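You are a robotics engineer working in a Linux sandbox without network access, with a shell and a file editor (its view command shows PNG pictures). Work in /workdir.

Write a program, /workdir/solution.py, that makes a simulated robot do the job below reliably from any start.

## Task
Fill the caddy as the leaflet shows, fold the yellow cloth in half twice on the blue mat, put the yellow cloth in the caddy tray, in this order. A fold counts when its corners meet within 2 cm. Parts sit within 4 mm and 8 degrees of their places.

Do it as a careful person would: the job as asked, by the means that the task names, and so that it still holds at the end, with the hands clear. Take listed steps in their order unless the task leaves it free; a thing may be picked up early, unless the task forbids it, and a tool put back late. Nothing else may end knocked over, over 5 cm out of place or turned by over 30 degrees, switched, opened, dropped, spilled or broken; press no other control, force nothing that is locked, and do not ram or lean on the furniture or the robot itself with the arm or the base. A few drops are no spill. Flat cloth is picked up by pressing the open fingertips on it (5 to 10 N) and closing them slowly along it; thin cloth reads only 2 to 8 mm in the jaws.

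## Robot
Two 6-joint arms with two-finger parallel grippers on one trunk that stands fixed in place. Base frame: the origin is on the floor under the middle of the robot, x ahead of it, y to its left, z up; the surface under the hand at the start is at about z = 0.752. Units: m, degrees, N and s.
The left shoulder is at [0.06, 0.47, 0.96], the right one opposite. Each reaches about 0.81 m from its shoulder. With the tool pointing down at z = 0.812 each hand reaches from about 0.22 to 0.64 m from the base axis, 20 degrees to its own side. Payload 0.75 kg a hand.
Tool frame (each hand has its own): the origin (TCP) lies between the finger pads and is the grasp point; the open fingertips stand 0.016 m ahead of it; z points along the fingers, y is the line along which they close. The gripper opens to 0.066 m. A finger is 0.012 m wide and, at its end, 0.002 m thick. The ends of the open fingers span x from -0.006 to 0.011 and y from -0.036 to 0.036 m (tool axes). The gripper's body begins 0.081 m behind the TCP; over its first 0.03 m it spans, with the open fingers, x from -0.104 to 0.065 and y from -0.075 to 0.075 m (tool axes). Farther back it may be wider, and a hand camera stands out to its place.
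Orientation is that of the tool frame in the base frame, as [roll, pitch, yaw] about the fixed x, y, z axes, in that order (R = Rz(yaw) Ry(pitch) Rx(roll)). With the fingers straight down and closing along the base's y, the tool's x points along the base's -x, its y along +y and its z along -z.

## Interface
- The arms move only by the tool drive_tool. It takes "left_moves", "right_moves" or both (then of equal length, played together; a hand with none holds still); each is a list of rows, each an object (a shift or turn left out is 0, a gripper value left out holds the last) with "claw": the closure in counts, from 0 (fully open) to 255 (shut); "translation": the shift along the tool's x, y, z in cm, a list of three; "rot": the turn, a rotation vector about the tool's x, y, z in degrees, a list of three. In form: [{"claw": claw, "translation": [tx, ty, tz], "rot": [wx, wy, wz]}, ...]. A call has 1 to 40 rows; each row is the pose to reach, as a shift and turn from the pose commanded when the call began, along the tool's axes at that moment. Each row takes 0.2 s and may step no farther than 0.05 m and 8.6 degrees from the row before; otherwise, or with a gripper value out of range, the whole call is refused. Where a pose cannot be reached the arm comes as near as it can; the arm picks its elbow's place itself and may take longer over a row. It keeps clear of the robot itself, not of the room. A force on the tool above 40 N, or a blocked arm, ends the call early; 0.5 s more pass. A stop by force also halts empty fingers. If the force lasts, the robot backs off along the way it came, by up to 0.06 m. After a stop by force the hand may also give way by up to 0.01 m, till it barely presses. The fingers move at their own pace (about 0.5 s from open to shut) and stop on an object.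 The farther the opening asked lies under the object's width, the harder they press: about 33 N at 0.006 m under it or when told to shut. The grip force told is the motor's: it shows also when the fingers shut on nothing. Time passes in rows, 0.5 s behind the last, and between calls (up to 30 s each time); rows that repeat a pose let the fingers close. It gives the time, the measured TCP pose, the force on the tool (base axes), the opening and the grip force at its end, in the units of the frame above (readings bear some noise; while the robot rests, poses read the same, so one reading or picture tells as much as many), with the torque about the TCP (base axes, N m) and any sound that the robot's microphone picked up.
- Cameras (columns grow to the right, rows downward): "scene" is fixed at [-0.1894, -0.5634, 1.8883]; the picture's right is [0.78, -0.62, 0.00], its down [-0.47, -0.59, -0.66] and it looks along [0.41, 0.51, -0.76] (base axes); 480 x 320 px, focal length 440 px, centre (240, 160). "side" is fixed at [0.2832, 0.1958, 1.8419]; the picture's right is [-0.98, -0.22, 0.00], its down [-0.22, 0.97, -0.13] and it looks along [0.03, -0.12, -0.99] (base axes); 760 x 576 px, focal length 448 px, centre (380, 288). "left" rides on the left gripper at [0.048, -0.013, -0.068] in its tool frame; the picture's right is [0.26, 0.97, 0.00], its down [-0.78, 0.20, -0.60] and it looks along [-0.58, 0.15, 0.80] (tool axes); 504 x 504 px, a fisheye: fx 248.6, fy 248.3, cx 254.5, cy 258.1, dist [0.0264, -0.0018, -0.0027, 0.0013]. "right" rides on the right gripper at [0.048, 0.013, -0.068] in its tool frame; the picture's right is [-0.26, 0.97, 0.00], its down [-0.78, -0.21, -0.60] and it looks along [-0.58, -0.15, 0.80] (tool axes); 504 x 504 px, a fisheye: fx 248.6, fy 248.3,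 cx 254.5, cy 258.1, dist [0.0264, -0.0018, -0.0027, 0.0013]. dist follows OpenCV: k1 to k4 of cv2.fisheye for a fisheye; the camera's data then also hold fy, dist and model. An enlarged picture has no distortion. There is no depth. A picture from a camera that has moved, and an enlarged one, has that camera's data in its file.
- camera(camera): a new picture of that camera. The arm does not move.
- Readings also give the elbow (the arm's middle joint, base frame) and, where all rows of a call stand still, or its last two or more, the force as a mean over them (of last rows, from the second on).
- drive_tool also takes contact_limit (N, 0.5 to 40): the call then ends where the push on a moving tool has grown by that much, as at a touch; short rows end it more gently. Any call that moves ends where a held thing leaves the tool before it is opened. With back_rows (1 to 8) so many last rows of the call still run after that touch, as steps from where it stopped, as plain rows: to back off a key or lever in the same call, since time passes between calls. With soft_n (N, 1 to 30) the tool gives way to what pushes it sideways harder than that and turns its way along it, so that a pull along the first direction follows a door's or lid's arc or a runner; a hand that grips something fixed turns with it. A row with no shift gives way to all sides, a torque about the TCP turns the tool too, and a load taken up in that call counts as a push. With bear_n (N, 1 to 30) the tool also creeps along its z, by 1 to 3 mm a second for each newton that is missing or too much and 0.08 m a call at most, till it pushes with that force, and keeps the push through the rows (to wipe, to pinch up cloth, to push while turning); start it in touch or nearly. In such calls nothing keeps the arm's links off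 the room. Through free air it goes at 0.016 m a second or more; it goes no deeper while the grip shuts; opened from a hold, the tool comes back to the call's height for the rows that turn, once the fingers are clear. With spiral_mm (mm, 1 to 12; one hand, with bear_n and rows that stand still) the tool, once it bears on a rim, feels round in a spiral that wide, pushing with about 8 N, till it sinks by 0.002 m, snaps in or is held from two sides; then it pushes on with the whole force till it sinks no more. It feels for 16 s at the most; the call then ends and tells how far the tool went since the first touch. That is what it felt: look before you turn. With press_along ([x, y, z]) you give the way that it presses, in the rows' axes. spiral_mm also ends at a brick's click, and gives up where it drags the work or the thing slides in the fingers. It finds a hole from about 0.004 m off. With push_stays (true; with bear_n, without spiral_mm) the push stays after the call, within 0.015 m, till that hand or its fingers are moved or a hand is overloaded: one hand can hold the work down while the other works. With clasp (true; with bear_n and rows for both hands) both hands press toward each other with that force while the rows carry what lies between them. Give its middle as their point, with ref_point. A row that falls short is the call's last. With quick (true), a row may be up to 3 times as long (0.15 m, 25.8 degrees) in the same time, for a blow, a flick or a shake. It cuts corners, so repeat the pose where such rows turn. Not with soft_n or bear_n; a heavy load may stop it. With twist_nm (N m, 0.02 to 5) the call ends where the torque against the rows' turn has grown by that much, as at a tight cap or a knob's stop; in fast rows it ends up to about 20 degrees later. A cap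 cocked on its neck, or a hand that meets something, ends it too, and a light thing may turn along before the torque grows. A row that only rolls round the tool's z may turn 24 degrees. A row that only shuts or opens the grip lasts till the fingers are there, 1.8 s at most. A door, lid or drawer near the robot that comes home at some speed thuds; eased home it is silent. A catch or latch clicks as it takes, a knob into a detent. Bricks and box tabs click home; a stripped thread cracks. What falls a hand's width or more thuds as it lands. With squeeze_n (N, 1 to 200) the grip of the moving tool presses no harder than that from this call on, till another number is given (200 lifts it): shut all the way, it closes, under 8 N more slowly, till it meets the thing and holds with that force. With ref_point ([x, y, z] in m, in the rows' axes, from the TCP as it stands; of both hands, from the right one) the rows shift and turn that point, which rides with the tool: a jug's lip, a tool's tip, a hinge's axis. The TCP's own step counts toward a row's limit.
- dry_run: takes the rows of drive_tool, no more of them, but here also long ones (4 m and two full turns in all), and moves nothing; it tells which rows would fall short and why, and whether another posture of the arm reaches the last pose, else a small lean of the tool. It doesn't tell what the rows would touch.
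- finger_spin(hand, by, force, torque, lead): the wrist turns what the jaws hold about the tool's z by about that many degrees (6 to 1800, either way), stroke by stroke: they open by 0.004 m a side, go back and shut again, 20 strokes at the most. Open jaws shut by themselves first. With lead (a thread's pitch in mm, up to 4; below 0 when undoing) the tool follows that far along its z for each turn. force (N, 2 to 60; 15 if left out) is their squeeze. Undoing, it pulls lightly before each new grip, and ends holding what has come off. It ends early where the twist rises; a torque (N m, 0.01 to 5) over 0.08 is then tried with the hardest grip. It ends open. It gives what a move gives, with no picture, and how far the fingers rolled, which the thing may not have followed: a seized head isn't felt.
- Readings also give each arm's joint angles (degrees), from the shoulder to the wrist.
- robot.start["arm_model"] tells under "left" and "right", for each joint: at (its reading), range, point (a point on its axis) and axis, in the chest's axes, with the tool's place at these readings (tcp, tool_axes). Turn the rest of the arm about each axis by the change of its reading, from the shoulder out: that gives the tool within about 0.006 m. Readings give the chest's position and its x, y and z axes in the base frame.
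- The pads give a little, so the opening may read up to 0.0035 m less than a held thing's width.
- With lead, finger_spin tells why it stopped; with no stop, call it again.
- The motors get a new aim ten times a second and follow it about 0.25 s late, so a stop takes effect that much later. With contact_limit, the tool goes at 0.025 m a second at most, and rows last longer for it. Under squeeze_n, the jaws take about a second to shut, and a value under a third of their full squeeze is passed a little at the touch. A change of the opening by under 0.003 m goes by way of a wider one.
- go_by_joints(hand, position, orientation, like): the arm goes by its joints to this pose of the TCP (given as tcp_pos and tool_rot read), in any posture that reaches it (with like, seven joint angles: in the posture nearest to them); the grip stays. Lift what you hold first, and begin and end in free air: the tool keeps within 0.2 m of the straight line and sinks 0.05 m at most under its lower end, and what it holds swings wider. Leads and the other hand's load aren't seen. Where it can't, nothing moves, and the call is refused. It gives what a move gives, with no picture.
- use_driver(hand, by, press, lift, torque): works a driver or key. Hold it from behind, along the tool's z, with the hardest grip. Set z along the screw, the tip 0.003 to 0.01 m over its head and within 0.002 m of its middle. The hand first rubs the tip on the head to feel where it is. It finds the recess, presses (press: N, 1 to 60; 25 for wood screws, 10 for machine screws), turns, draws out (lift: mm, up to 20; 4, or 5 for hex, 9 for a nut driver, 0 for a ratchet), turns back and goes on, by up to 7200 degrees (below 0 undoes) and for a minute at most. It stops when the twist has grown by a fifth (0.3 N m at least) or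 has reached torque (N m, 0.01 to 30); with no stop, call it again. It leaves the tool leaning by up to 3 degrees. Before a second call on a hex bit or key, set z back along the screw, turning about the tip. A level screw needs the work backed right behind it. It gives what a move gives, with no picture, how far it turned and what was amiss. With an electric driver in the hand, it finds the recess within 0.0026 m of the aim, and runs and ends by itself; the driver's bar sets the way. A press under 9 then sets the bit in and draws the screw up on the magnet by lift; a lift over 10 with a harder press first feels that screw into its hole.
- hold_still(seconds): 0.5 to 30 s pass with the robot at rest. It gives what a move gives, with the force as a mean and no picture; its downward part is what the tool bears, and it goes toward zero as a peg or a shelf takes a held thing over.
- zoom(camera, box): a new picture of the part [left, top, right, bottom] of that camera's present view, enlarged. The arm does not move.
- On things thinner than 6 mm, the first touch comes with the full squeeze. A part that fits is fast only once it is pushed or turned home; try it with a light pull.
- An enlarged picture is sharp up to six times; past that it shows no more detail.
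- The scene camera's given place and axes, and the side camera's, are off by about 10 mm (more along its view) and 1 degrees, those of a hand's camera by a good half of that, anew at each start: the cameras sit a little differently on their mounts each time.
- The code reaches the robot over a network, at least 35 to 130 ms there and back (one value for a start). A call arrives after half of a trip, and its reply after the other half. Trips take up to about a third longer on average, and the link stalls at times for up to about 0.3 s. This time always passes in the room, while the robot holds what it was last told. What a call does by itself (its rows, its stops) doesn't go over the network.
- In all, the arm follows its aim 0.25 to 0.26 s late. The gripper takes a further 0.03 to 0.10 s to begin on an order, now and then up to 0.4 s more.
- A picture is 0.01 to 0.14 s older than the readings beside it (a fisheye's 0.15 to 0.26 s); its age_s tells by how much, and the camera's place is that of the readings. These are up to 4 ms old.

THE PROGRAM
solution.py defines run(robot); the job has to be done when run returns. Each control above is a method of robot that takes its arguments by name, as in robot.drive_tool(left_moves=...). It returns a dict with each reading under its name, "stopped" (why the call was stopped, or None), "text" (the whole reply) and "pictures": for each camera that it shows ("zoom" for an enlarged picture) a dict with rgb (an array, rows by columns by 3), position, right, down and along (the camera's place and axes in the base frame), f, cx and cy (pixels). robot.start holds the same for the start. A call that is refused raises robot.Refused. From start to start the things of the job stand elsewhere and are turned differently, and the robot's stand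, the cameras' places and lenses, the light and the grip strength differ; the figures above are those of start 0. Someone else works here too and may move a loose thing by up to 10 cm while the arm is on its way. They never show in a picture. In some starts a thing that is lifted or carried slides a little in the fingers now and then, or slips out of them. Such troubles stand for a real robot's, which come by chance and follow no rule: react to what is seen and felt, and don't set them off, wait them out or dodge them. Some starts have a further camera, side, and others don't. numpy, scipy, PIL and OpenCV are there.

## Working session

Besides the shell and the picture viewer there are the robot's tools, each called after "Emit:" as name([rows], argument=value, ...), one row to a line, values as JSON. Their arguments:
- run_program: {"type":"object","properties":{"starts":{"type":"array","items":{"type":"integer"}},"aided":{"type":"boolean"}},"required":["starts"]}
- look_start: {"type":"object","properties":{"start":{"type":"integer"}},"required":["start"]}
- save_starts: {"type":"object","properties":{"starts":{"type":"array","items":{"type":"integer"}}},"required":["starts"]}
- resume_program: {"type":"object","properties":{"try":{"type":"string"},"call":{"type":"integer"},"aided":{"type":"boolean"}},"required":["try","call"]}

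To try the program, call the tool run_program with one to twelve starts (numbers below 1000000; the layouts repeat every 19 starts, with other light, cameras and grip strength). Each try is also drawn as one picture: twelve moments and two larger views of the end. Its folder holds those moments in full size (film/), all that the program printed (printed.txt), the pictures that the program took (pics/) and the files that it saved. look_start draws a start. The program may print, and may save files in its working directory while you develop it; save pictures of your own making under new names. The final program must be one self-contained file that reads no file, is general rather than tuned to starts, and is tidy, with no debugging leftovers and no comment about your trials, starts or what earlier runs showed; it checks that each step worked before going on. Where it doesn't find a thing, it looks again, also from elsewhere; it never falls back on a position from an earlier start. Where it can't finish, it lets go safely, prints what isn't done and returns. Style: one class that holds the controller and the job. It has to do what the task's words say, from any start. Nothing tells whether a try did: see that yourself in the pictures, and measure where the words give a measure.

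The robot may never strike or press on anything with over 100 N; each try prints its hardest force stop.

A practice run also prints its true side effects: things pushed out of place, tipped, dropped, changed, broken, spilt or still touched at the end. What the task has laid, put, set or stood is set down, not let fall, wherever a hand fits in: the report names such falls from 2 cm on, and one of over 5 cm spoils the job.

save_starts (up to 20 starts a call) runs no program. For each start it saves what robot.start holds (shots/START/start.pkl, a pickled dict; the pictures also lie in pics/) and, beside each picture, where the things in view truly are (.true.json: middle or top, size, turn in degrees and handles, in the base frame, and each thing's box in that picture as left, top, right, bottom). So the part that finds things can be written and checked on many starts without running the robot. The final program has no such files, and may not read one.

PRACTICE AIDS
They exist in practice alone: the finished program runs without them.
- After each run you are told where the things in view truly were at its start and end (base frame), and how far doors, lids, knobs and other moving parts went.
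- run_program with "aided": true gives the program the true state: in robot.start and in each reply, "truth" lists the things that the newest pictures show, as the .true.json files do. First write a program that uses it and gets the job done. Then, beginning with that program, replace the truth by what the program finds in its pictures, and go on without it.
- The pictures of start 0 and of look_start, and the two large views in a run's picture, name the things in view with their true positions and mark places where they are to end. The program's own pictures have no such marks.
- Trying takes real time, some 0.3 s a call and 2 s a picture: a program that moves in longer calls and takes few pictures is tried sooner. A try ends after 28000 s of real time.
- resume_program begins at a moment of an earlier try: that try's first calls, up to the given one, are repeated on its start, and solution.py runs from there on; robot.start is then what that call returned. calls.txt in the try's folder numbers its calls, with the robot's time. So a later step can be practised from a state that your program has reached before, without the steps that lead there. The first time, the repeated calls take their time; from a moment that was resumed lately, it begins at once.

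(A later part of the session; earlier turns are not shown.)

Emit:
resume_program(try="031_start2", call=284, aided=true)

```text
start 2: the program ran to its end; ended at 588 s after 88 calls; force stops 0; side effects: none; picture: runs/041_start2/film.png
truly, at the start (base frame, m): screen mist bottle middle [0.309, 0.08, 0.808], turned -50.0 degrees; dusting brush middle [0.448, 0.271, 0.796], turned 77.0 degrees; swab box middle [0.318, 0.345, 0.79], turned -116.0 degrees; lens pen middle [0.498, 0.448, 0.796], turned -114.0 degrees; dropper bottle middle [0.386, 0.315, 0.793], turned 125.0 degrees; yellow cloth middle [0.582, 0.351, 0.767], its own corners [[0.47, 0.416, 0.751], [0.478, 0.312, 0.751], [0.663, 0.249, 0.751], [0.667, 0.454, 0.751]], 38% lying open; blue mat top [0.47, 0.04, 0.752], turned -90.0 degrees; caddy tray top [0.405, -0.27, 0.754], turned -90.0 degrees; cleaning caddy middle [0.433, -0.27, 0.767], turned -90.0 degrees
truly, at the end (base frame, m): screen mist bottle middle [0.533, -0.195, 0.81], turned -81.0 degrees; dusting brush middle [0.534, -0.238, 0.8], turned 50.0 degrees; swab box middle [0.533, -0.277, 0.794], turned -179.0 degrees; lens pen middle [0.534, -0.315, 0.8], turned -145.0 degrees; dropper bottle middle [0.533, -0.35, 0.797], turned 111.0 degrees; yellow cloth middle [0.393, 0.041, 0.757], its own corners [[0.319, -0.086, 0.756], [0.326, 0.182, 0.769], [0.333, 0.155, 0.756], [0.313, -0.078, 0.753]], 47% lying open; blue mat top [0.47, 0.04, 0.752], turned -90.0 degrees; caddy tray top [0.405, -0.27, 0.754], turned -90.0 degrees; cleaning caddy middle [0.433, -0.27, 0.767], turned -90.0 degrees
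```

```bash
cd /workdir && ls runs/041_start2 && cat runs/041_start2/out.txt && cat dev/w.py dev/dbg.py
```

```text
calls.txt
film
film.png
log.pkl
out.txt
pics
printed.txt
solution.py
FROM /workdir/runs/031_start2/ck_fold1.pkl
TRIAL right in 0.036 step 0.0054 lead 0.018 ff 0 F 7 cap 13 rise 0
    before [[-150, -135, 760], [-140, 149, 767], [-137, 150, 753], [-161, -138, 753]]
    tilt 0 (-10 z0.9|35 z6.4) (-2 z0.9|34 z4.8) p1 (20 z0.8|42 z5.1) p2 (28 z0.9|42 z3.6) p3 (35 z0.9|44 z2.6) p4 GAP 4.6 32.8 p5
    lifted [[2, 12, 31], [0, -1, -1], [0, 0, 0], [31, 0, 4]]
    after [[3, -2, 16], [0, -2, -1], [0, 0, 0], [21, -4, 0]]
TRIAL left in 0.036 step 0.003 lead 0.012 ff 0 F 7 cap 13 rise 0
    before [[-147, -137, 776], [-140, 147, 766], [-137, 150, 753], [-140, -142, 753]]
   stopped 527.2 stopped in row 2 (left hand): the held thing left the tool; the commanded pose is now the 
    tilt 0 (-9 z0.6|36 z3.6) (-2 z0.8|33 z2.5) p7 (12 z1.0|33 z3.1) p8 (33 z1.4|46 z4.2) p9 (37 z1.2|42 z2.2) p10 GAP 3.0 9.6 p11
    lifted [[1, 1, 0], [8, -15, 30], [21, -13, 19], [0, 0, 0]]
    after [[1, 1, 0], [3, 4, -8], [9, 3, 0], [0, 0, 0]]
TRIAL right in 0.036 step 0.0054 lead 0 ff 4 F 7 cap 13 rise 0
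    before [[-146, -136, 776], [-137, 151, 758], [-128, 153, 753], [-140, -142, 753]]
    tilt 0 (-9 z0.8|36 z6.5) (25 z1.0|59 z7.8) p13 (35 z1.2|58 z7.1) p14 (42 z1.0|52 z3.8) p15 (50 z1.3|55 z2.6) p16 GAP 2.9 32.9 p17
    lifted [[6, 28, 15], [-5, -9, 4], [-7, -7, 0], [-8, 42, 11]]
    after [[-5, 10, -19], [-4, -7, 3], [-7, -7, 0], [-16, 24, 0]]
TRIAL left in 0.036 step 0.012 lead 0.015 ff 0 F 4 cap 25 rise 0
    before [[-151, -126, 757], [-141, 144, 761], [-135, 146, 753], [-156, -118, 753]]
    tilt 0 (-7 z0.8|37 z13.0) (2 z0.8|36 z12.3) p19 (17 z0.9|38 z10.0) p20 (26 z0.7|37 z5.7) p21 (33 z1.0|41 z4.6) p22 GAP 2.9 33.3 p23
    lifted [[0, 0, -1], [-2, -26, 6], [-2, -32, 2], [-1, 0, 0]]
    after [[0, 0, -1], [-3, -2, 8], [-2, -31, 3], [-1, 0, 0]]
from lib import *
# w.py size run:start:idx,idx ...
S=int(sys.argv[1]);ims=[];lab=[]
for a in sys.argv[2:]:
    r,s,I=a.split(':');L=pickle.load(open(f'runs/{int(r):03d}_start{s}/log.pkl','rb'))['pics']
    for i in eval('['+I+']'):
        im=bgr(L[i]);k=S/max(im.shape[:2]);ims.append(cv2.resize(im,None,fx=k,fy=k,interpolation=cv2.INTER_AREA));lab.append(f"{s}/{i} {L[i]['t']:.0f}")
mont(ims,min(len(ims),1600//S),'v/a.png',labels=lab)

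import pickle, os, time, traceback
np.set_printoptions(precision=4, suppress=True, linewidth=200)
OUT = open('out.txt', 'w')
def say(*a): OUT.write(' '.join(map(str, a)) + '\n'); OUT.flush()
def mm(v): return np.round(np.asarray(v) * 1000, 1)
class Dbg(CaddyJob):
    n = 0; pics = []; truth = None
    def snap(self, camera, box=None):
        p = super().snap(camera, box)
        p['q'] = self.arm[camera].q.copy() if camera in HANDS else None
        p['n'] = len(self.pics); p['t'] = self.now['time_s']; self.pics.append(p)
        return p
    def take(self, reply):
        super().take(reply)
        if reply.get('truth'): self.truth = {**(self.truth or {}), **{t['name']: t for t in reply['truth']}}
        if reply.get('stopped'): say('   stopped', reply['time_s'], reply['stopped'][:90])
    def drive(self, paths, *a, **o):
        ok = super().drive(paths, *a, **o)
        for h, P in paths.items():
            miss = np.linalg.norm(self.true_pose(h, P[-1])[0] - self.pose(h)[0])
            if ok and miss > 0.03: say('   MISS', h, mm(miss), self.now['text'][:160].replace('\n', ' '))
        return ok
    def learn_pose(self, p):
        a = self.pose(p['camera']); super().learn_pose(p); b = self.pose(p['camera'])
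        if p['edge_fit'] < 0.8 or np.linalg.norm(b[0] - a[0]) > 0.003: say('   look', p['n'], p['camera'], 'fit %.2f sur %.1f' % (p['edge_fit'], p.get('surprise', 0)), 'd', mm(b[0] - a[0]), np.degrees(turn_of(b[1] @ a[1].T)).round(2))
    def origin(self): return at(self.truth['blue mat']['top'], 0)
    def show(self, h, tag=''):
        r = self.now; say(tag, 't', r['time_s'], h, mm(self.pose(h)[0]), 'F', r[h + '_force'], 'gap', r[h + '_finger_gap'], r[h + '_gripper_force'])
    def top(self, c=(0, 0), half=0.27, cam='side', z=0.76):
        cam = cam if cam in self.fixed else 'scene'; p = self.fixed[cam]; P = at(c, z); P = self.to_mat[0].T @ (P - self.to_mat[1])
        d = P - p['position']; z = d @ p['along']; u = p['f'] * (d @ p['right']) / z + p['cx']; v = p['f'] * (d @ p['down']) / z + p['cy']; k = p['f'] * half / z
        H, W = p['rgb'].shape[:2]
        return self.snap(cam, [max(0, u - k), max(0, v - k), min(W, u + k), min(H, v + k)])
    def checkpoint(self, name):
        self.take(self.robot.hold_still(seconds=0.5))
        d = {k: v for k, v in self.__dict__.items() if k not in ('robot', 'now')}
        d.pop('last_fit', 0); pickle.dump(d, open(f'ck_{name}.pkl', 'wb')); say('CHECKPOINT', name, self.now['time_s'])
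    @classmethod
    def begin(cls, robot, ck=None):
        if robot.start['time_s'] > 0:
            import glob
            for f in sorted(glob.glob('/workdir/runs/*/out.txt')):
                for l in open(f):
                    w = l.split()
                    if w[:1] == ['CHECKPOINT'] and abs(float(w[2]) - robot.start['time_s']) < 0.051:
                        g = os.path.dirname(f) + f'/ck_{w[1]}.pkl'; d = pickle.load(open(g, 'rb')); k = cls.__new__(cls); k.__dict__.update(d)
                        if all(np.abs(d['arm'][h].q - np.radians(robot.start[h + '_joint angles'])[JOINTS]).max() < 0.01 for h in HANDS): ck = g
            say('FROM', ck)
        if ck is None:
            j = cls(robot); j.fixed = {k: v for k, v in robot.start['pictures'].items() if k not in HANDS}; return j
        j = cls.__new__(cls); j.__dict__.update(pickle.load(open(ck, 'rb'))); j.robot = robot; j.take(robot.start)
        j.placed = [i for i in ITEMS if i.name in [o.name for o in j.placed]]
        for h in HANDS:
            if not hasattr(j.arm[h], 'view'): j.arm[h].view = dict(rgb=np.zeros((504, 504, 3), np.uint8), f=248.6, fy=248.3, cx=254.5, cy=258.1, dist=[0.0264, -0.0018, -0.0027, 0.0013], model='fisheye')
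        return j
    def dump(self):
        pickle.dump(dict(pics=[{k: v for k, v in p.items() if k not in ('image', 'labels', 'known')} for p in self.pics], arm=self.arm, to_mat=self.to_mat, truth=self.truth), open('log.pkl', 'wb'))
def run(robot):
    j = None
    try: j = Dbg.begin(robot, globals().get('CK')); experiment(j)
    except Exception: say(traceback.format_exc()[-1800:])
    try: j.dump()
    except Exception: say(traceback.format_exc()[-600:])
NAMES=dict(zip([i.name for i in ITEMS],['screen mist bottle','dusting brush','swab box','lens pen','dropper bottle']))
def traced(name,fmt=None):
    base=getattr(CaddyJob,name)
    def f(self,*a,**k):
        r=base(self,*a,**k);say('%6.1f'%self.now['time_s'],name,*[getattr(x,'name',x) for x in a if isinstance(x,(str,SimpleNamespace))],'->',fmt(self,r,*a) if fmt else r,'p%d'%(len(self.pics)-1));return r
    setattr(Dbg,name,f)
def true_of(j,item):
    t=(j.truth or {}).get(NAMES[item.name]);return None if t is None else np.array(t['centre'])-j.origin()
def f_grasp(j,r,h,item):
    if r is None: return 'LOST gap %.4f'%j.gap(h)
    p=r;pose=p['known'][0][1];sc=j.last_fit[1][0] if j.last_fit[0] is p else -1;p['fit']=(item.name,pose);t=true_of(j,item)
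    return 'sc %.2f gap %.1f foot %s tilt %s'%(sc,j.gap(h)*1000,mm(j.grasp[0]),np.degrees(j.grasp[1][:2,2]).round(1))+('' if t is None else ' err %s T%s'%(mm(pose[0]+pose[1][:,2]*item.height/2-t),j.truth[NAMES[item.name]]['tilt']))
Dbg.last_fit=(None,)
traced('in_socket');traced('next_step',lambda j,r,it:(r[0],r[1] and mm(r[1][0]).round().tolist(),'from',mm(j.seen[it.name][0]).round().tolist(),'up' if is_upright(j.seen[it.name]) else 'LYING'))
traced('enter_socket',lambda j,r,it:(r,mm(getattr(j,'seat_miss',0)).tolist()))
traced('check_grasp',f_grasp)
traced('pick',lambda j,r,h,it,g:(r,mm(j.pose(h)[0]).round().tolist(),round(heading(j.pose(h)[1][:,1])-90),mm(j.grasp[0]).tolist() if r else None,j.gap(h)))
for n in('survey',): traced(n)
traced('insert',lambda j,r,it:(r,round(float(getattr(j,'caddy_score',0)),2),mm(j.socket(it)[0]).tolist()))
traced('locate_caddy',lambda j,r:(mm(j.caddy[0]).tolist(),round(heading(j.caddy[1][:,0]),2)))
traced('let_go',lambda j,r,h,it:mm(compose(j.at_release,j.grasp)[0]).tolist() if j.grasp else None)
_lg=Dbg.let_go
def lg(j,h,*a): j.at_release=j.pose(h);return _lg(j,h,*a)
Dbg.let_go=lg
```

```bash
cd /workdir && python3 dev/w.py 320 "41:2:1,2,3,4,5,7,8,9,10,11,13,14,15,16,17,19,20,21,22,23"
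```

```text
(no output)
```

View /workdir/v/a.png

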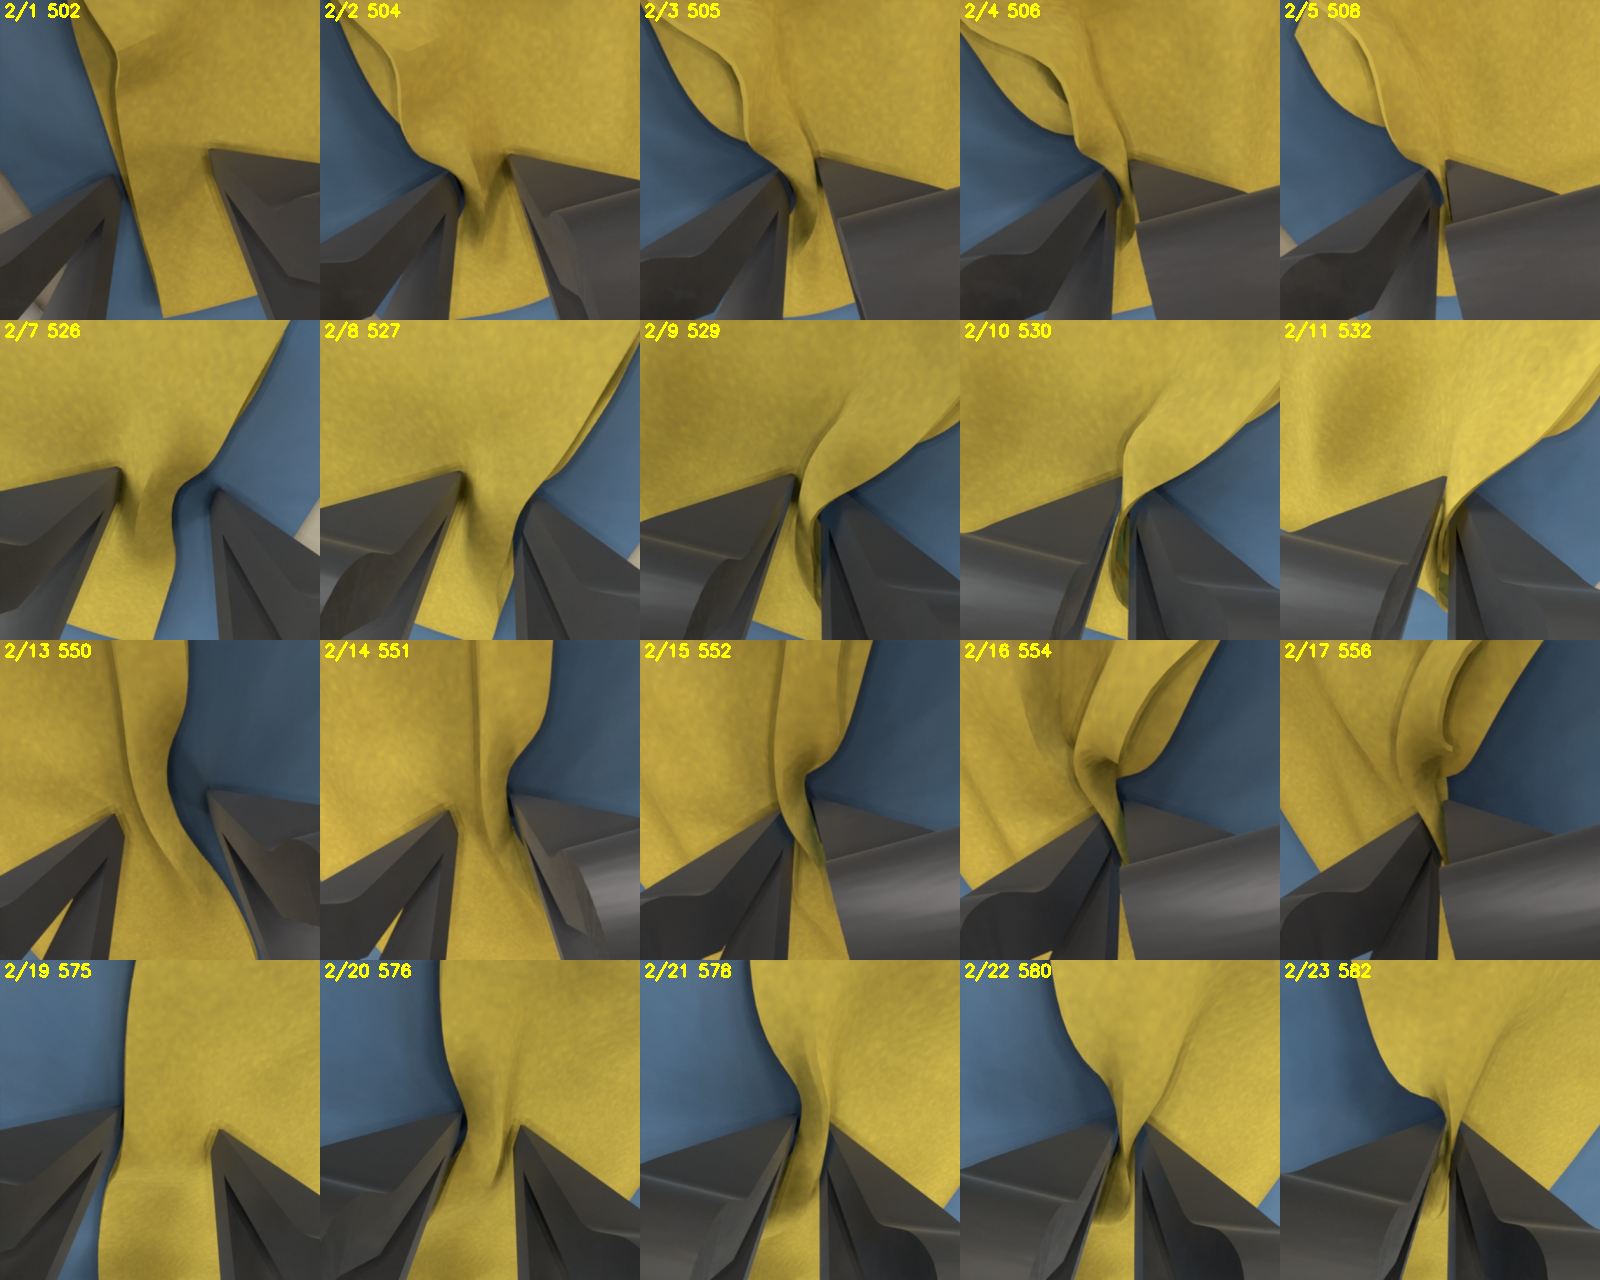

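```bash
cd /workdir; cat dev/c.py; python3 dev/c.py 39; cat dev/e30.py dev/cl4.py
```

```text
import sys,re,glob,numpy as np
# c.py run : corners relative to the bottom one, in stacking order, after each step of the last fold attempt
for d in sorted(glob.glob(f'runs/{int(sys.argv[1]):03d}_*')):
    T=open(d+'/out.txt').read()
    if 'VARIANT' not in T or (len(sys.argv)>2 and d.split('start')[1] not in sys.argv[2].split(',')): continue
    L=T.split('VARIANT')[1].split('\n');print('==',*L[0].split()[:1],*L[0].split()[2:]);f=None;o=None
    f2=lambda v:'(%d,%d,%d)'%tuple(v)
    for l in L:
        m=re.match(r'\s*([\d.]+) fold_once -> (.*) p(\d+)',l)
        if m: f=eval(m[2]);o=None
        if l.startswith('ERR') and o is not None: print('  !',l[4:50])
        if l.startswith('  cloth') and f and f[0]:
            C=np.array(eval(l[l.index('[['):l.index(']]')+2]));t=l.split()[1]
            if t=='fold_once':
                k=np.argsort(C[:,1]);R=k[:2][np.argsort(C[k[:2],2])];Lf=k[2:][np.argsort(C[k[2:],2])];o=[Lf[0],Lf[1],R[1],R[0]];print(' ',end='')
            if t[0]=='_' and len(sys.argv)<4: continue
            if abs(C[o[0],1]-C[o[3],1])>150: print('',t[:6],'L',f2(C[o[1]]-C[o[0]]),'R',f2(C[o[2]]-C[o[3]]),end=';' if t=='fold_once' else '\n')
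            else: print('   %-6s'%t[:6],*[f2(C[k]-C[o[0]]) for k in o[1:]],'max',int(np.linalg.norm(C[:,None]-C,axis=-1).max()))
== 134 0 0.06 0.012 0.815
  fold_o L (4,-8,3) R (-6,13,19); pat L (4,-6,2) R (-16,-1,4)
 fold_a L (-54,-93,-1) R (48,165,3)
  fold_o L (0,1,14) R (2,2,13); pat L (-7,7,15) R (1,0,10)
   fold_a (-2,0,7) (1,21,0) (4,-13,10) max 35
   pat    (-1,1,4) (1,22,0) (3,-14,8) max 36
   stow   (-2,-2,3) (-5,-1,5) (0,-2,7) max 7
   pat    (-2,-2,3) (-5,-1,4) (-2,-2,6) max 6
   end    (-2,-2,3) (-5,-1,4) (-2,-2,6) max 6
== 136 0 0.048 0 0.8
  fold_o L (5,-6,2) R (2,7,23); pat L (5,-6,2) R (-10,1,5)
   fold_a (3,-8,1) (-6,-6,14) (14,-15,26) max 33
   pat    (6,-10,1) (-9,-2,9) (5,-8,23) max 24
   stow   (5,-8,1) (-6,-5,15) (7,-31,23) max 39
   pat    (7,-12,1) (-8,-4,11) (4,-31,22) max 38
   end    (7,-12,1) (-8,-4,11) (4,-31,22) max 38
== 137 0.03 0.048 0 0.815
  fold_o L (-1,2,3) R (-5,4,6); pat L (-8,-5,-2) R (-9,0,3)
   fold_a (-11,-7,-4) (-36,1,3) (-5,1,11) max 36
   pat    (-8,-10,0) (-41,3,-2) (-7,0,11) max 41
   stow   (-17,1,-2) (-40,-4,-2) (-10,-18,7) max 40
   pat    (-17,1,-2) (-40,-4,-2) (-10,-18,7) max 40
   end    (-17,1,-2) (-40,-4,-2) (-10,-18,7) max 40
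== 138 0 0.06 0 0.815
  fold_o L (1,-8,2) R (-11,1,4); pat L (0,-8,2) R (-12,0,1)
   fold_a (-4,-7,-2) (4,3,7) (16,-20,24) max 35
   pat    (-7,-4,-1) (3,4,5) (3,-8,11) max 16
   stow   (-5,-4,-1) (3,3,6) (9,-33,15) max 37
   pat    (-5,-4,-1) (3,3,6) (8,-33,15) max 37
   end    (-5,-4,-1) (3,3,6) (8,-33,15) max 37
== 139 0.03 0.06 0 0.8
  fold_o L (6,-7,2) R (-2,3,11); pat L (5,-8,2) R (-5,-2,9)
   fold_a (4,-8,1) (-4,16,8) (0,15,15) max 27
   pat    (7,-9,1) (-6,19,0) (-5,19,4) max 30
   stow   (11,-10,1) (-3,6,4) (0,5,10) max 21
   pat    (11,-10,1) (-3,5,4) (-1,5,9) max 20
   end    (11,-10,1) (-3,5,4) (-1,5,9) max 20
== 140 0 0.048 0.012 0.8
  fold_o L (8,-7,2) R (5,6,14); pat L (10,-7,2) R (-6,-5,12)
   fold_a (9,-7,1) (-6,33,1) (11,-7,28) max 51
   pat    (12,-9,1) (-6,34,0) (6,21,17) max 46
   stow   (10,-8,1) (2,26,4) (18,14,24) max 35
   pat    (11,-13,1) (1,26,0) (8,23,9) max 40
   end    (11,-13,1) (1,26,0) (8,23,9) max 40
== 142 0 0.06 0.012 0.815
  fold_o L (-4,-16,17) R (-2,2,13); pat L (-11,-13,8) R (-4,-2,11)
  ! the cloth is not where it was
   put_cl (-39,-120,7) (52,22,0) (-24,-103,4) max 168
  ! the hands would meet
   put_cl (-96,-66,7) (6,-74,2) (-73,-65,6) max 116
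   spread (22,10,7) (160,38,-6) (103,90,-9) max 164
   draw_o (-59,-111,19) (-209,-263,4) (-204,-96,10) max 335
   spread (-59,-111,19) (-209,-263,4) (-204,-96,10) max 335
  ! the hands would meet
   put_cl (-45,-71,6) (-216,-135,-48) (26,-150,40) max 259
== 143 0.03 0.06 0.012 0.8
  fold_o L (-3,-4,11) R (-9,-4,7); pat L (-7,-4,9) R (-10,-5,4)
   fold_a (-4,11,1) (-14,35,0) (-15,28,2) max 37
   pat    (-4,11,1) (-14,35,0) (-17,29,2) max 37
   stow   (-1,7,1) (-10,32,0) (-12,23,3) max 33
   pat    (-1,7,1) (-10,32,0) (-12,23,3) max 33
   end    (-1,7,1) (-10,32,0) (-12,23,3) max 33
== 144 0 0.048 0 0.8
  fold_o L (3,-2,2) R (-7,6,15); pat L (2,-1,2) R (-11,3,10)
   fold_a (1,-5,1) (-1,-2,13) (15,-11,17) max 25
  ! the hands would meet
   put_cl (1,-5,1) (-1,-2,13) (15,-11,17) max 25
   pat    (1,-4,1) (-4,2,12) (10,-8,15) max 19
   stow   (4,-3,1) (0,2,14) (5,-36,12) max 38
   pat    (1,-1,1) (-1,2,10) (5,-36,11) max 38
   end    (1,-1,1) (-1,2,10) (5,-36,11) max 38
== 145 0.03 0.048 0 0.815
  fold_o L (-10,-5,10) R (2,3,0); pat L (-15,-6,7) R (5,6,-1)
   fold_a (-16,-4,1) (-8,-20,12) (-17,-7,8) max 24
   pat    (-16,-4,1) (-10,-17,10) (-17,-7,8) max 22
   stow   (-16,-5,1) (-3,-29,9) (-15,-7,9) max 30
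   pat    (-18,-6,1) (-4,-29,9) (-17,-7,8) max 30
   end    (-18,-6,1) (-4,-29,9) (-17,-7,8) max 30
== 151 0.03 0.06 0.012 0.8

import re
def print(*a): say('ERR',*[str(x)[:200] for x in a])
PROFILES=[[(-0.125,0.105),(-0.07,0.062),(-0.025,0.022),(0,0)],[(-0.15,0.075),(-0.08,0.052),(-0.025,0.02),(0,0)],[(-0.17,0.06),(-0.11,0.04),(-0.03,0.018),(0,0)]]
CaddyJob.fold_sweep=0;CaddyJob.fold_way=0.06;CaddyJob.attempts=20;CaddyJob.stow_z=0.805;CaddyJob.bite={2:0.028,4:0.034};CaddyJob.hover=0.0006;CaddyJob.iron=0;CaddyJob.profile=PROFILES[0];CaddyJob.felt=[0,0];CaddyJob.slip=0
traced('scoop',lambda j,r,h,xy,u,*a:(r,mm(xy).round().tolist(),round(heading(u)),'tilt',int(np.degrees(np.arccos(-j.pose(h)[1][2,2]))),j.gap(h),j.now[h+'_gripper_force'],'slip',float(mm(j.slip)),*(['felt',mm(np.array(j.felt)-MAT_TOP).tolist()] if len(a)>2 else [])))
traced('stretch',lambda j,r,*a:(int(mm(r)),int(mm(j.span()))));traced('hanging_length',lambda j,r,*a:int(mm(r)))
traced('fold_once',lambda j,r,*a:(r,[(mm(t.xy).round().astype(int).tolist(),int(t.angle)) for t in j.trailing[1]],'held',[int(t.angle) for t in j.trailing[0]],[round(float(flaw(t)),1) for t in j.trailing]))
traced('folded',lambda j,r,*a:(r is not None,mm(j.measured[0]).round().tolist(),float(mm(j.measured[1]))))
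traced('side_ends',lambda j,r,*a:mm(r[1]).round().tolist())
traced('fetch')
def after(name):
    base=getattr(Dbg,name)
    def f(j,*a,**k):
        r=base(j,*a,**k);cl(j,tag=name);return r
    setattr(Dbg,name,f)
for n in('draw_out','spread','fold_once','fold_again','stow','put_cloth_down'): after(n)
def peek(j,tag,P=None,half=0.11):
    P=j.tip('right')-[0,0,0.015] if P is None else P
    spot=np.array([-0.13,0.25,0.835]);pose=(spot,frame(heading(np.array([-0.09,-0.08])-spot[:2])))
    if np.linalg.norm(j.pose('left')[0]-spot)>0.02: j.travel('left',pose,gap=FULL_GAP,rest=2)
    j.close_up('left',P,half);j.snap('right');say('%6.1f peek %s -> 0 p%d'%(j.now['time_s'],tag,len(j.pics)-2));cl(j,tag='_'+tag)
_ca=Dbg.carry_poses
def ca(j,ways,**k):
    w=ways.get('right',[])
    who=[f.name for f in traceback.extract_stack()]
    if len(ways)>1 or not w or not('fold_again' in who or 'stow' in who): return _ca(j,ways,**k)
    if len(w)==2: return _ca(j,ways,**k)
    peek(j,'a')
    for t,part in (zip('bcd',(w[:2],w[2:3],w[3:])) if len(w)==4 else [('d',w)]):
        _ca(j,{'right':part},**k);peek(j,t)
Dbg.carry_poses=ca
_fo=Dbg.folded
def shots(j,hand,C,tag):
    j.make_room(hand);j.look_at(hand,C.mean(0)+[-0.02,0.02],0.2,0);j.close_up(hand,at(C.mean(0),MAT_TOP),0.105);j.close_up(hand,at(C[0]+[0.02,-0.02],MAT_TOP),0.055);say('%6.1f shots %s -> 0 p%d'%(j.now['time_s'],tag,len(j.pics)-2))
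def fo(j,p,rim,folds):
    r=_fo(j,p,rim,folds);h=p['camera'];C=four_corners(rim);j.close_up(h,at(rim.mean(0),MAT_TOP),0.2/folds+0.01)
    if r is None: return r
    if folds==1:
        for k,hand in enumerate(HANDS): j.pat(hand,C[k],along(-45*SIDE[hand]),2);j.park(hand)
        cl(j,tag='pat')
    else:
        hand=HANDS[int(C[0,1]<-0.1)];shots(j,hand,C,'raw');j.pat(hand,C[0],along(-45),4);cl(j,tag='pat');shots(j,hand,C,'patted')
    return r
Dbg.folded=fo
STARTS=[152,153,155,156,157,158,159,161,162,163,164,170]
def variants(j):
    m=re.search(r'start(\d+)',os.getcwd());n=int(m.group(1));k=STARTS.index(n) if n in STARTS else n%12
    j.profile=PROFILES[k%3];j.fold_sweep=[0.012,0.03][k//3%2];j.fold_way=[0.06,0.068][k//6%2];j.iron=[0.001,0.006][(k+k//6)%2];j.hover=[0.0003,0.001][k//2%2]
    say('VARIANT',n,os.getcwd(),'P%d'%(k%3),j.fold_sweep,j.fold_way,j.iron,j.hover)
def experiment(j):
    if not j.placed:
        j.get_ready();j.fill_caddy();j.park(*HANDS);j.checkpoint('filled');j.dump();os.rename('log.pkl','items.pkl');del j.pics[:]
    variants(j);cl(j,tag='start');j.fold_and_stow();j.park(*HANDS);cl(j,tag='end');j.t0+=30;j.fold_and_stow()
_fc=Dbg.find_cloth
def fc(j,*a):
    j.t0=getattr(j,'t0',j.now['time_s'])
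    if j.now['time_s']-j.t0>430 and not (a and a[0]<0.35): raise TimeoutError
    return _fc(j,*a)
Dbg.find_cloth=fc
def cl(j,c=(0.0,0.06),half=0.28,tag='',keep=False):
    j.top(c,half)
    if not keep: j.pics.pop()
    if not j.truth: return
    c=j.truth['yellow cloth'];C=np.array(c['own_corners'])-j.origin();D=np.linalg.norm(C[:,None]-C,axis=-1)
    say('  cloth',tag,mm(C).round().astype(int).tolist(),'d',mm(D[np.triu_indices(4,1)]).round().astype(int).tolist(),c['lies_open'],c['top_z']);return C
```

```bash
cd /workdir && cat src/a_head.py src/h_spread.py; cat dev/p2.py
```

```text
"""Fill the cleaning caddy, fold the yellow cloth twice on the mat and put it in the tray.

All positions are in the mat's frame: the origin lies under the middle of the mat, x points away
from the robot, y to its left and z is the height above the floor. The hand cameras see the mat's
edges, and from them each arm learns how its true pose differs from its readings.
"""
from contextlib import suppress
from types import SimpleNamespace

import cv2
import numpy as np
from scipy import ndimage
from scipy.optimize import least_squares
from scipy.spatial.transform import Rotation

HANDS = ("left", "right")
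SIDE = {"left": 1, "right": -1}
JOINTS = [0, 1, 3, 4, 5, 6]
UP = np.array([0.0, 0.0, 1.0])

TABLE_TOP, MAT_TOP, MAT_HALF, MAT_ROUND = 0.750, 0.752, 0.184, 0.0155
CLOTH_SIDE, SEEN_SIDE, CORNER_SPAN, LEAST_SPAN, FOLD_Y = 0.29, 0.284, 0.272, 0.227, 0.015
LAYER, GRIP_GAP = 0.002, 0.0005
FULL_GAP, TIP_AHEAD, TIP_CORNER = 0.066, 0.016, 0.0058
WRIST_BEHIND, WRIST_REACH, ARM_LENGTH, ELBOW_OFFSET = 0.2, 0.575, 0.606, 0.197

# The middle of a hand camera's free view, in the tool's axes.
SIGHT = np.array([-0.2, 0.0, 1.0])

# Stiffness of each joint in N m per radian, and half the band in which it sticks.
STIFFNESS = np.array([43, 265, 227, 10.4, 37, 10.4])
FRICTION = np.radians([0.22, 0.62, 0.38, 0.10, 0.08, 0.22])

# Prior of an arm's pose error: joint zeros, base shift and tilt, tool shift and tilt, outward shift.
ERROR_MEAN = np.r_[np.zeros(8), -0.002, np.zeros(4), -0.002, 0, 0, -0.0023]
ERROR_SPREAD = np.r_[np.radians([3, 0.3, 0.7, 2.2, 1.3, 2.2]), 0.025, 0.025, 0.003, np.radians([0.3, 0.3]),
                     0.002, 0.002, 0.0012, np.radians([0.4, 0.4]), 0.0008]


    # Spreading the cloth

    def find_cloth(self, height=0.38):
        """A picture of the whole cloth from above, and its outline."""
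        for spot in (self.cloth_at, (-0.02, 0.12), (0.02, 0.3), (-0.03, -0.25), (-0.1, 0.05)):
            self.cloth_at = np.array(spot)
            for _ in range(3):
                hand = HANDS[int(self.cloth_at[1] < -0.04)]
                self.make_room(hand)
                picture = self.look_at(hand, self.cloth_at, height, 0)
                rim = cloth_outline(picture)
                if not len(rim):
                    break
                self.cloth_at, before = (rim.min(0) + rim.max(0)) / 2, self.cloth_at
                if np.linalg.norm(self.cloth_at - before) < 0.07:
                    return picture, rim
        raise RuntimeError("the yellow cloth was not found")

    def take_tip(self, hand, xy, away, yaw=None, beside=0.0):
        """Look closely at a tip of the cloth that points some way and scoop it up, or the edge beside it; gives the tip, or None."""
        yaw = self.outward(hand, xy) if yaw is None else yaw
        for inside in (0.024, 0.028, 0.032):
            picture = self.look_at(hand, xy, 0.17, yaw)
            if np.linalg.norm(cloth_outline(picture) - xy, axis=1).min(initial=1) > 0.04:
                xy = tip_near(picture, xy, away, 0.15).xy
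                picture = self.look_at(hand, xy, 0.17, yaw)
            tip = tip_near(picture, xy, away, 0.045)
            xy = tip.xy
            if beside:
                tip = tip_near(picture, xy - beside * away, along(heading(away) - 80), 0.8 * beside)
            if self.scoop(hand, tip.xy, tip.inward, yaw, inside):
                tip.tab = inside - 0.012
                return tip
        return None

    def draw_out(self, xy, away, goal):
        """Draw a tip of the cloth low over the table to a goal with the left hand, which pulls the edges behind it straight."""
        self.make_room("left")
        if not self.take_tip("left", xy, away, -60):
            raise RuntimeError("a tip of the cloth could not be taken")
        start, end = self.tip("left"), at(goal, MAT_TOP + 0.01)
        inward = 55 if goal[1] < 0.05 else -30
        self.carry({"left": [(start + share * (end - start) + height * UP, inward - 90) for share, height in (
            (0.15, 0.045), (0.8, 0.045), (1, 0))]}, pace=0.025, rest=1)
        self.release({"left": -0.015 * along(inward)})
        self.cloth_at = goal + 0.2 * along(inward)

    def near_right(self):
        """A place on the mat where both hands can take a corner."""
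        return self.shoulder("right")[:2] + [0.275, 0.49]

    def take_any_tip(self, picture, rim, attempt):
        """Take the cloth into the left hand by a tip that is sharp and near, another one at each attempt."""
        tips = []
        for away in along(np.arange(0, 360, 30)).T:
            tip = tip_near(picture, rim[np.argmax(rim @ away)], away, 0.01)
            reach = self.reach("left", tip.xy)
            if reach < 0.63 and all(np.linalg.norm(tip.xy - other[1]) > 0.03 for other in tips):
                tips.append((tip.angle / 180 + 15 * max(reach - 0.55, 0), tip.xy, -tip.inward))
        tips.sort(key=lambda tip: tip[0])
        return any(self.take_tip("left", *tips[(attempt + k) % len(tips)][1:]) for k in range(min(len(tips), 2)))

    def fetch(self, picture, rim, attempt):
        """Pinch the cloth where it lies with the nearer hand and lay it on the near side of the mat."""
        spots = rim.mean(0) + disc(0.12, 0.015)
        spots = spots[on_cloth(picture, spots[:, None] + disc(0.025, 0.0125)).all(1)]
        hand = HANDS[int(rim[:, 1].mean() < 0)]
        self.make_room(hand)
        for xy in sorted(spots, key=lambda spot: self.reach(hand, spot))[attempt % 3::3][:6]:
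            yaw = self.outward(hand, xy)
            if self.scoop(hand, xy - 0.015 * along(yaw + 90), along(yaw + 90), yaw, 0.035):
                self.carry({hand: [(at(xy, 1.12), yaw), ((-0.08, -0.08, 1.12), yaw), ((-0.08, 0, 0.9), yaw),
                                   ((-0.08, 0.08, 0.79), yaw)]})
                self.cloth_at = np.array([-0.08, 0.02])
                return self.release({hand: 0})

    def span(self):
        return np.linalg.norm(self.tip("left") - self.tip("right"))

    @staticmethod
    def pair(y, span, *stations):
        """Way points for both hands side by side; a station is their x, their z and how far they are turned inward."""
        return {hand: [((x, y + SIDE[hand] * span / 2, z), -SIDE[hand] * turn) for x, z, turn in stations] for hand in HANDS}

    def hanging_length(self):
        """How far the cloth hangs down from the left hand, as the right one sees it."""
        self.move("right", np.array([-0.17, -0.36, 0.92]), frame(70, 20), rest=2, gap=FULL_GAP)
        picture, top = self.snap("right"), self.tip("left")
        parts = blobs(cloth_mask(picture["image"]), 200)
        if not parts:
            raise RuntimeError("the cloth does not hang from the left hand")
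        way = rays(picture, outline(parts[0])[0])
        reach = way[:, :2] @ (top - picture["eye"])[:2] / (way[:, :2] ** 2).sum(1)
        return np.clip(top[2] - (picture["eye"][2] + reach * way[:, 2]).min(), 0.15, 0.4)

    def stretch(self, y, most):
        """Lift the cloth with both hands and part them to a span, or until it is taut; gives their span."""
        lifted = {hand: [(self.tip(hand) + 0.08 * UP, -SIDE[hand] * 90 if self.span() > 0.25 else self.yaw(hand))] for hand in HANDS}
        for span in np.maximum(most - np.array([0.045, 0.02, 0]), LEAST_SPAN):
            ways = self.pair(y, span, (-0.12, 1.07, 90))
            self.carry({hand: lifted.pop(hand, []) + way for hand, way in ways.items()}, rest=1)
            if span - self.span() > 0.012:
                return max(self.span() - 0.005, LEAST_SPAN)
        return span

    def trail(self, y, span, drop, end):
        """Draw the cloth that hangs from both hands onto the mat, away from the robot."""
        x, z = -0.2, MAT_TOP + drop
        self.cloth_at = np.array([-0.05, y])
        self.carry(self.pair(y, span, (x, 1.07, 90), (x, z + 0.008, 90)), rest=2)
        self.carry(self.pair(y, span, (x + 0.07, z - 0.03, 90), (x + 0.16, z - 0.1, 90), (end, 0.84, 90)), pace=0.025, rest=1)

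    def lay_down(self, y, span):
        """Lower the held edge behind the part that lies on the mat, and let go of it."""
        self.carry(self.pair(y, span, (0.02, 0.775, 90)))
        self.release(dict.fromkeys(HANDS, 0))

    def spread(self, picture, rim, attempt):
        """Take the cloth hand over hand by its lowest corners; gives the places of two neighbouring ones, or None."""
        self.make_room("left")
        if not self.take_any_tip(picture, rim, attempt):
            return self.fetch(picture, rim, attempt)
        start, way = self.shoulder("right")[:2] + [0.29, 0.37], along(72)
        self.carry({"left": [(self.tip("left") + 0.25 * UP, -30), (at(start, 1.2), -30)]}, rest=1)
        drop = self.hanging_length()
        self.cloth_at = start + 0.2 * way
        self.carry({"left": [(at(start + ahead * way, MAT_TOP + height), -30) for ahead, height in (
            (0, drop + 0.012), (0.09, drop - 0.03), (0.19, drop - 0.1), (drop + 0.04, 0.03))]}, pace=0.025)
        if drop < 0.28:
            return self.release({"left": 0})
        # Held by two opposite corners, the cloth would hang with the other two on top of each other.
        by_corner = drop > 0.37
        xy = tip_near(self.look_at("right", start + 0.07 * way, 0.27), start, -way, 0.25).xy
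        if not self.take_tip("right", xy, -way, beside=0.055 * by_corner):
            raise RuntimeError("the cloth's lowest corner could not be taken")
        span = drop - 0.025 - 0.035 * by_corner
        y = max(FOLD_Y, span / 2 - 0.115)
        span = self.stretch(y, span)
        self.trail(y, span, 0.24, 0.06)
        self.lay_down(y, span)
        rim = self.find_cloth()[1]
        goal = self.near_right() if by_corner else np.array([-0.15, 0.13])
        self.draw_out(rim[np.argmin(rim[:, 0])], along(180), goal)
        rim = self.find_cloth()[1]
        return [rim[np.argmax(rim @ along(way))] for way in ((105, -135) if by_corner else (150, -100))]
from lib import *
import re
# p2.py size run:start:tag:nth:cam,...
S=int(sys.argv[1]);ims=[];lab=[];cache={}
for w in sys.argv[2].split(','):
    r,s,t,n,c=w.split(':');d=f'runs/{int(r):03d}_start{s}'
    if d not in cache: cache[d]=pickle.load(open(d+'/log.pkl','rb'))['pics'],open(d+'/out.txt').read()
    L,T=cache[d];i=int(re.findall(r'(?:peek|shots) %s -> 0 p(\d+)'%t,T)[int(n)])+int(c);im=bgr(L[i])
    g=cv2.cvtColor(im,cv2.COLOR_BGR2LAB);g[...,0]=cv2.createCLAHE(2,(2,2)).apply(g[...,0]);im=cv2.cvtColor(g,cv2.COLOR_LAB2BGR)
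    if len(t)==1: im=im[::-1,::-1] if c=='0' else im[20:340,92:412]
    ims.append(cv2.resize(im,(S,S),interpolation=cv2.INTER_AREA));lab.append(f'{s}/{t}{i}')
mont(ims,min(len(ims),1600//S),'v/a.png',labels=lab)
```

```bash
cd /workdir && grep -c "shots" runs/040_*/out.txt; python3 dev/c.py 40 159,152,153,155,156 | head -50; python3 dev/p2.py 400 40:159:raw:0:0,40:159:raw:0:1,40:159:patted:0:0,40:159:patted:0:1,40:159:raw:1:0,40:159:raw:1:1,40:159:patted:1:0,40:159:patted:1:1
```

```text
runs/040_start152/out.txt:4
runs/040_start153/out.txt:0
runs/040_start155/out.txt:0
runs/040_start156/out.txt:4
runs/040_start157/out.txt:0
runs/040_start158/out.txt:0
runs/040_start159/out.txt:4
runs/040_start161/out.txt:0
runs/040_start162/out.txt:4
runs/040_start163/out.txt:4
runs/040_start164/out.txt:0
runs/040_start170/out.txt:0
== 152 P0 0.012 0.06 0.001 0.0003
  fold_o L (2,-4,2) R (-13,4,2); pat L (1,-6,2) R (-15,3,2)
   fold_a (-13,-26,0) (2,15,3) (0,-1,8) max 43
   pat    (-13,-26,0) (2,15,3) (0,-1,8) max 43
   stow   (-15,-23,0) (6,15,0) (-4,-16,6) max 43
   pat    (-15,-23,0) (6,15,0) (-4,-16,6) max 43
   end    (-15,-23,0) (6,15,0) (-4,-16,6) max 43
   spread (47,-58,-4) (3,35,-3) (31,129,-4) max 187
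== 153 P1 0.012 0.06 0.006 0.0003
  fold_o L (-15,-7,1) R (0,-2,1); pat L (-20,-9,0) R (-2,-3,1)
  ! the cloth is not where it was
   put_cl (-40,-111,1) (85,40,9) (-19,-132,12) max 201
  ! the hands would meet
   put_cl (-108,-23,-19) (-100,184,-16) (-65,16,-20) max 210
== 155 P2 0.012 0.06 0.001 0.001
  fold_o L (1,-3,2) R (-1,5,11); pat L (-3,-4,0) R (-5,0,5)
  ! the cloth is not where it was
 put_cl L (-5,-92,-1) R (110,150,-32)
  ! the hands would meet
 put_cl L (-33,-92,-5) R (132,47,-23)
  ! the cloth slipped or caught
   put_cl (58,-25,1) (36,-143,2) (149,-89,-2) max 173
 draw_o L (196,-116,2) R (-94,-181,0)
== 156 P0 0.03 0.06 0.006 0.001
  fold_o L (-10,-5,10) R (3,5,2); pat L (-12,-3,7) R (3,5,2)
   fold_a (-25,-20,2) (12,-33,1) (-26,-22,3) max 39
   pat    (-25,-20,0) (12,-33,1) (-28,-20,2) max 42
   stow   (-29,-21,-4) (9,-42,-4) (-29,-38,1) max 47
   pat    (-29,-20,-3) (9,-42,-4) (-31,-38,0) max 49
   end    (-29,-20,-3) (9,-42,-4) (-31,-38,0) max 49
== 159 P0 0.012 0.068 0.006 0.001
  fold_o L (2,-5,2) R (0,5,16); pat L (-2,1,-1) R (-10,2,5)
   fold_a (-3,-10,0) (0,7,13) (8,-5,17) max 21
   pat    (-7,-7,0) (-5,6,4) (3,-4,6) max 13
   stow   (-3,-5,0) (1,0,6) (4,-27,6) max 27
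   pat    (-3,-5,0) (0,0,6) (3,-26,6) max 26
   end    (-3,-5,0) (0,0,6) (3,-26,6) max 26
   spread (100,-19,0) (63,-31,0) (33,22,14) max 101
```

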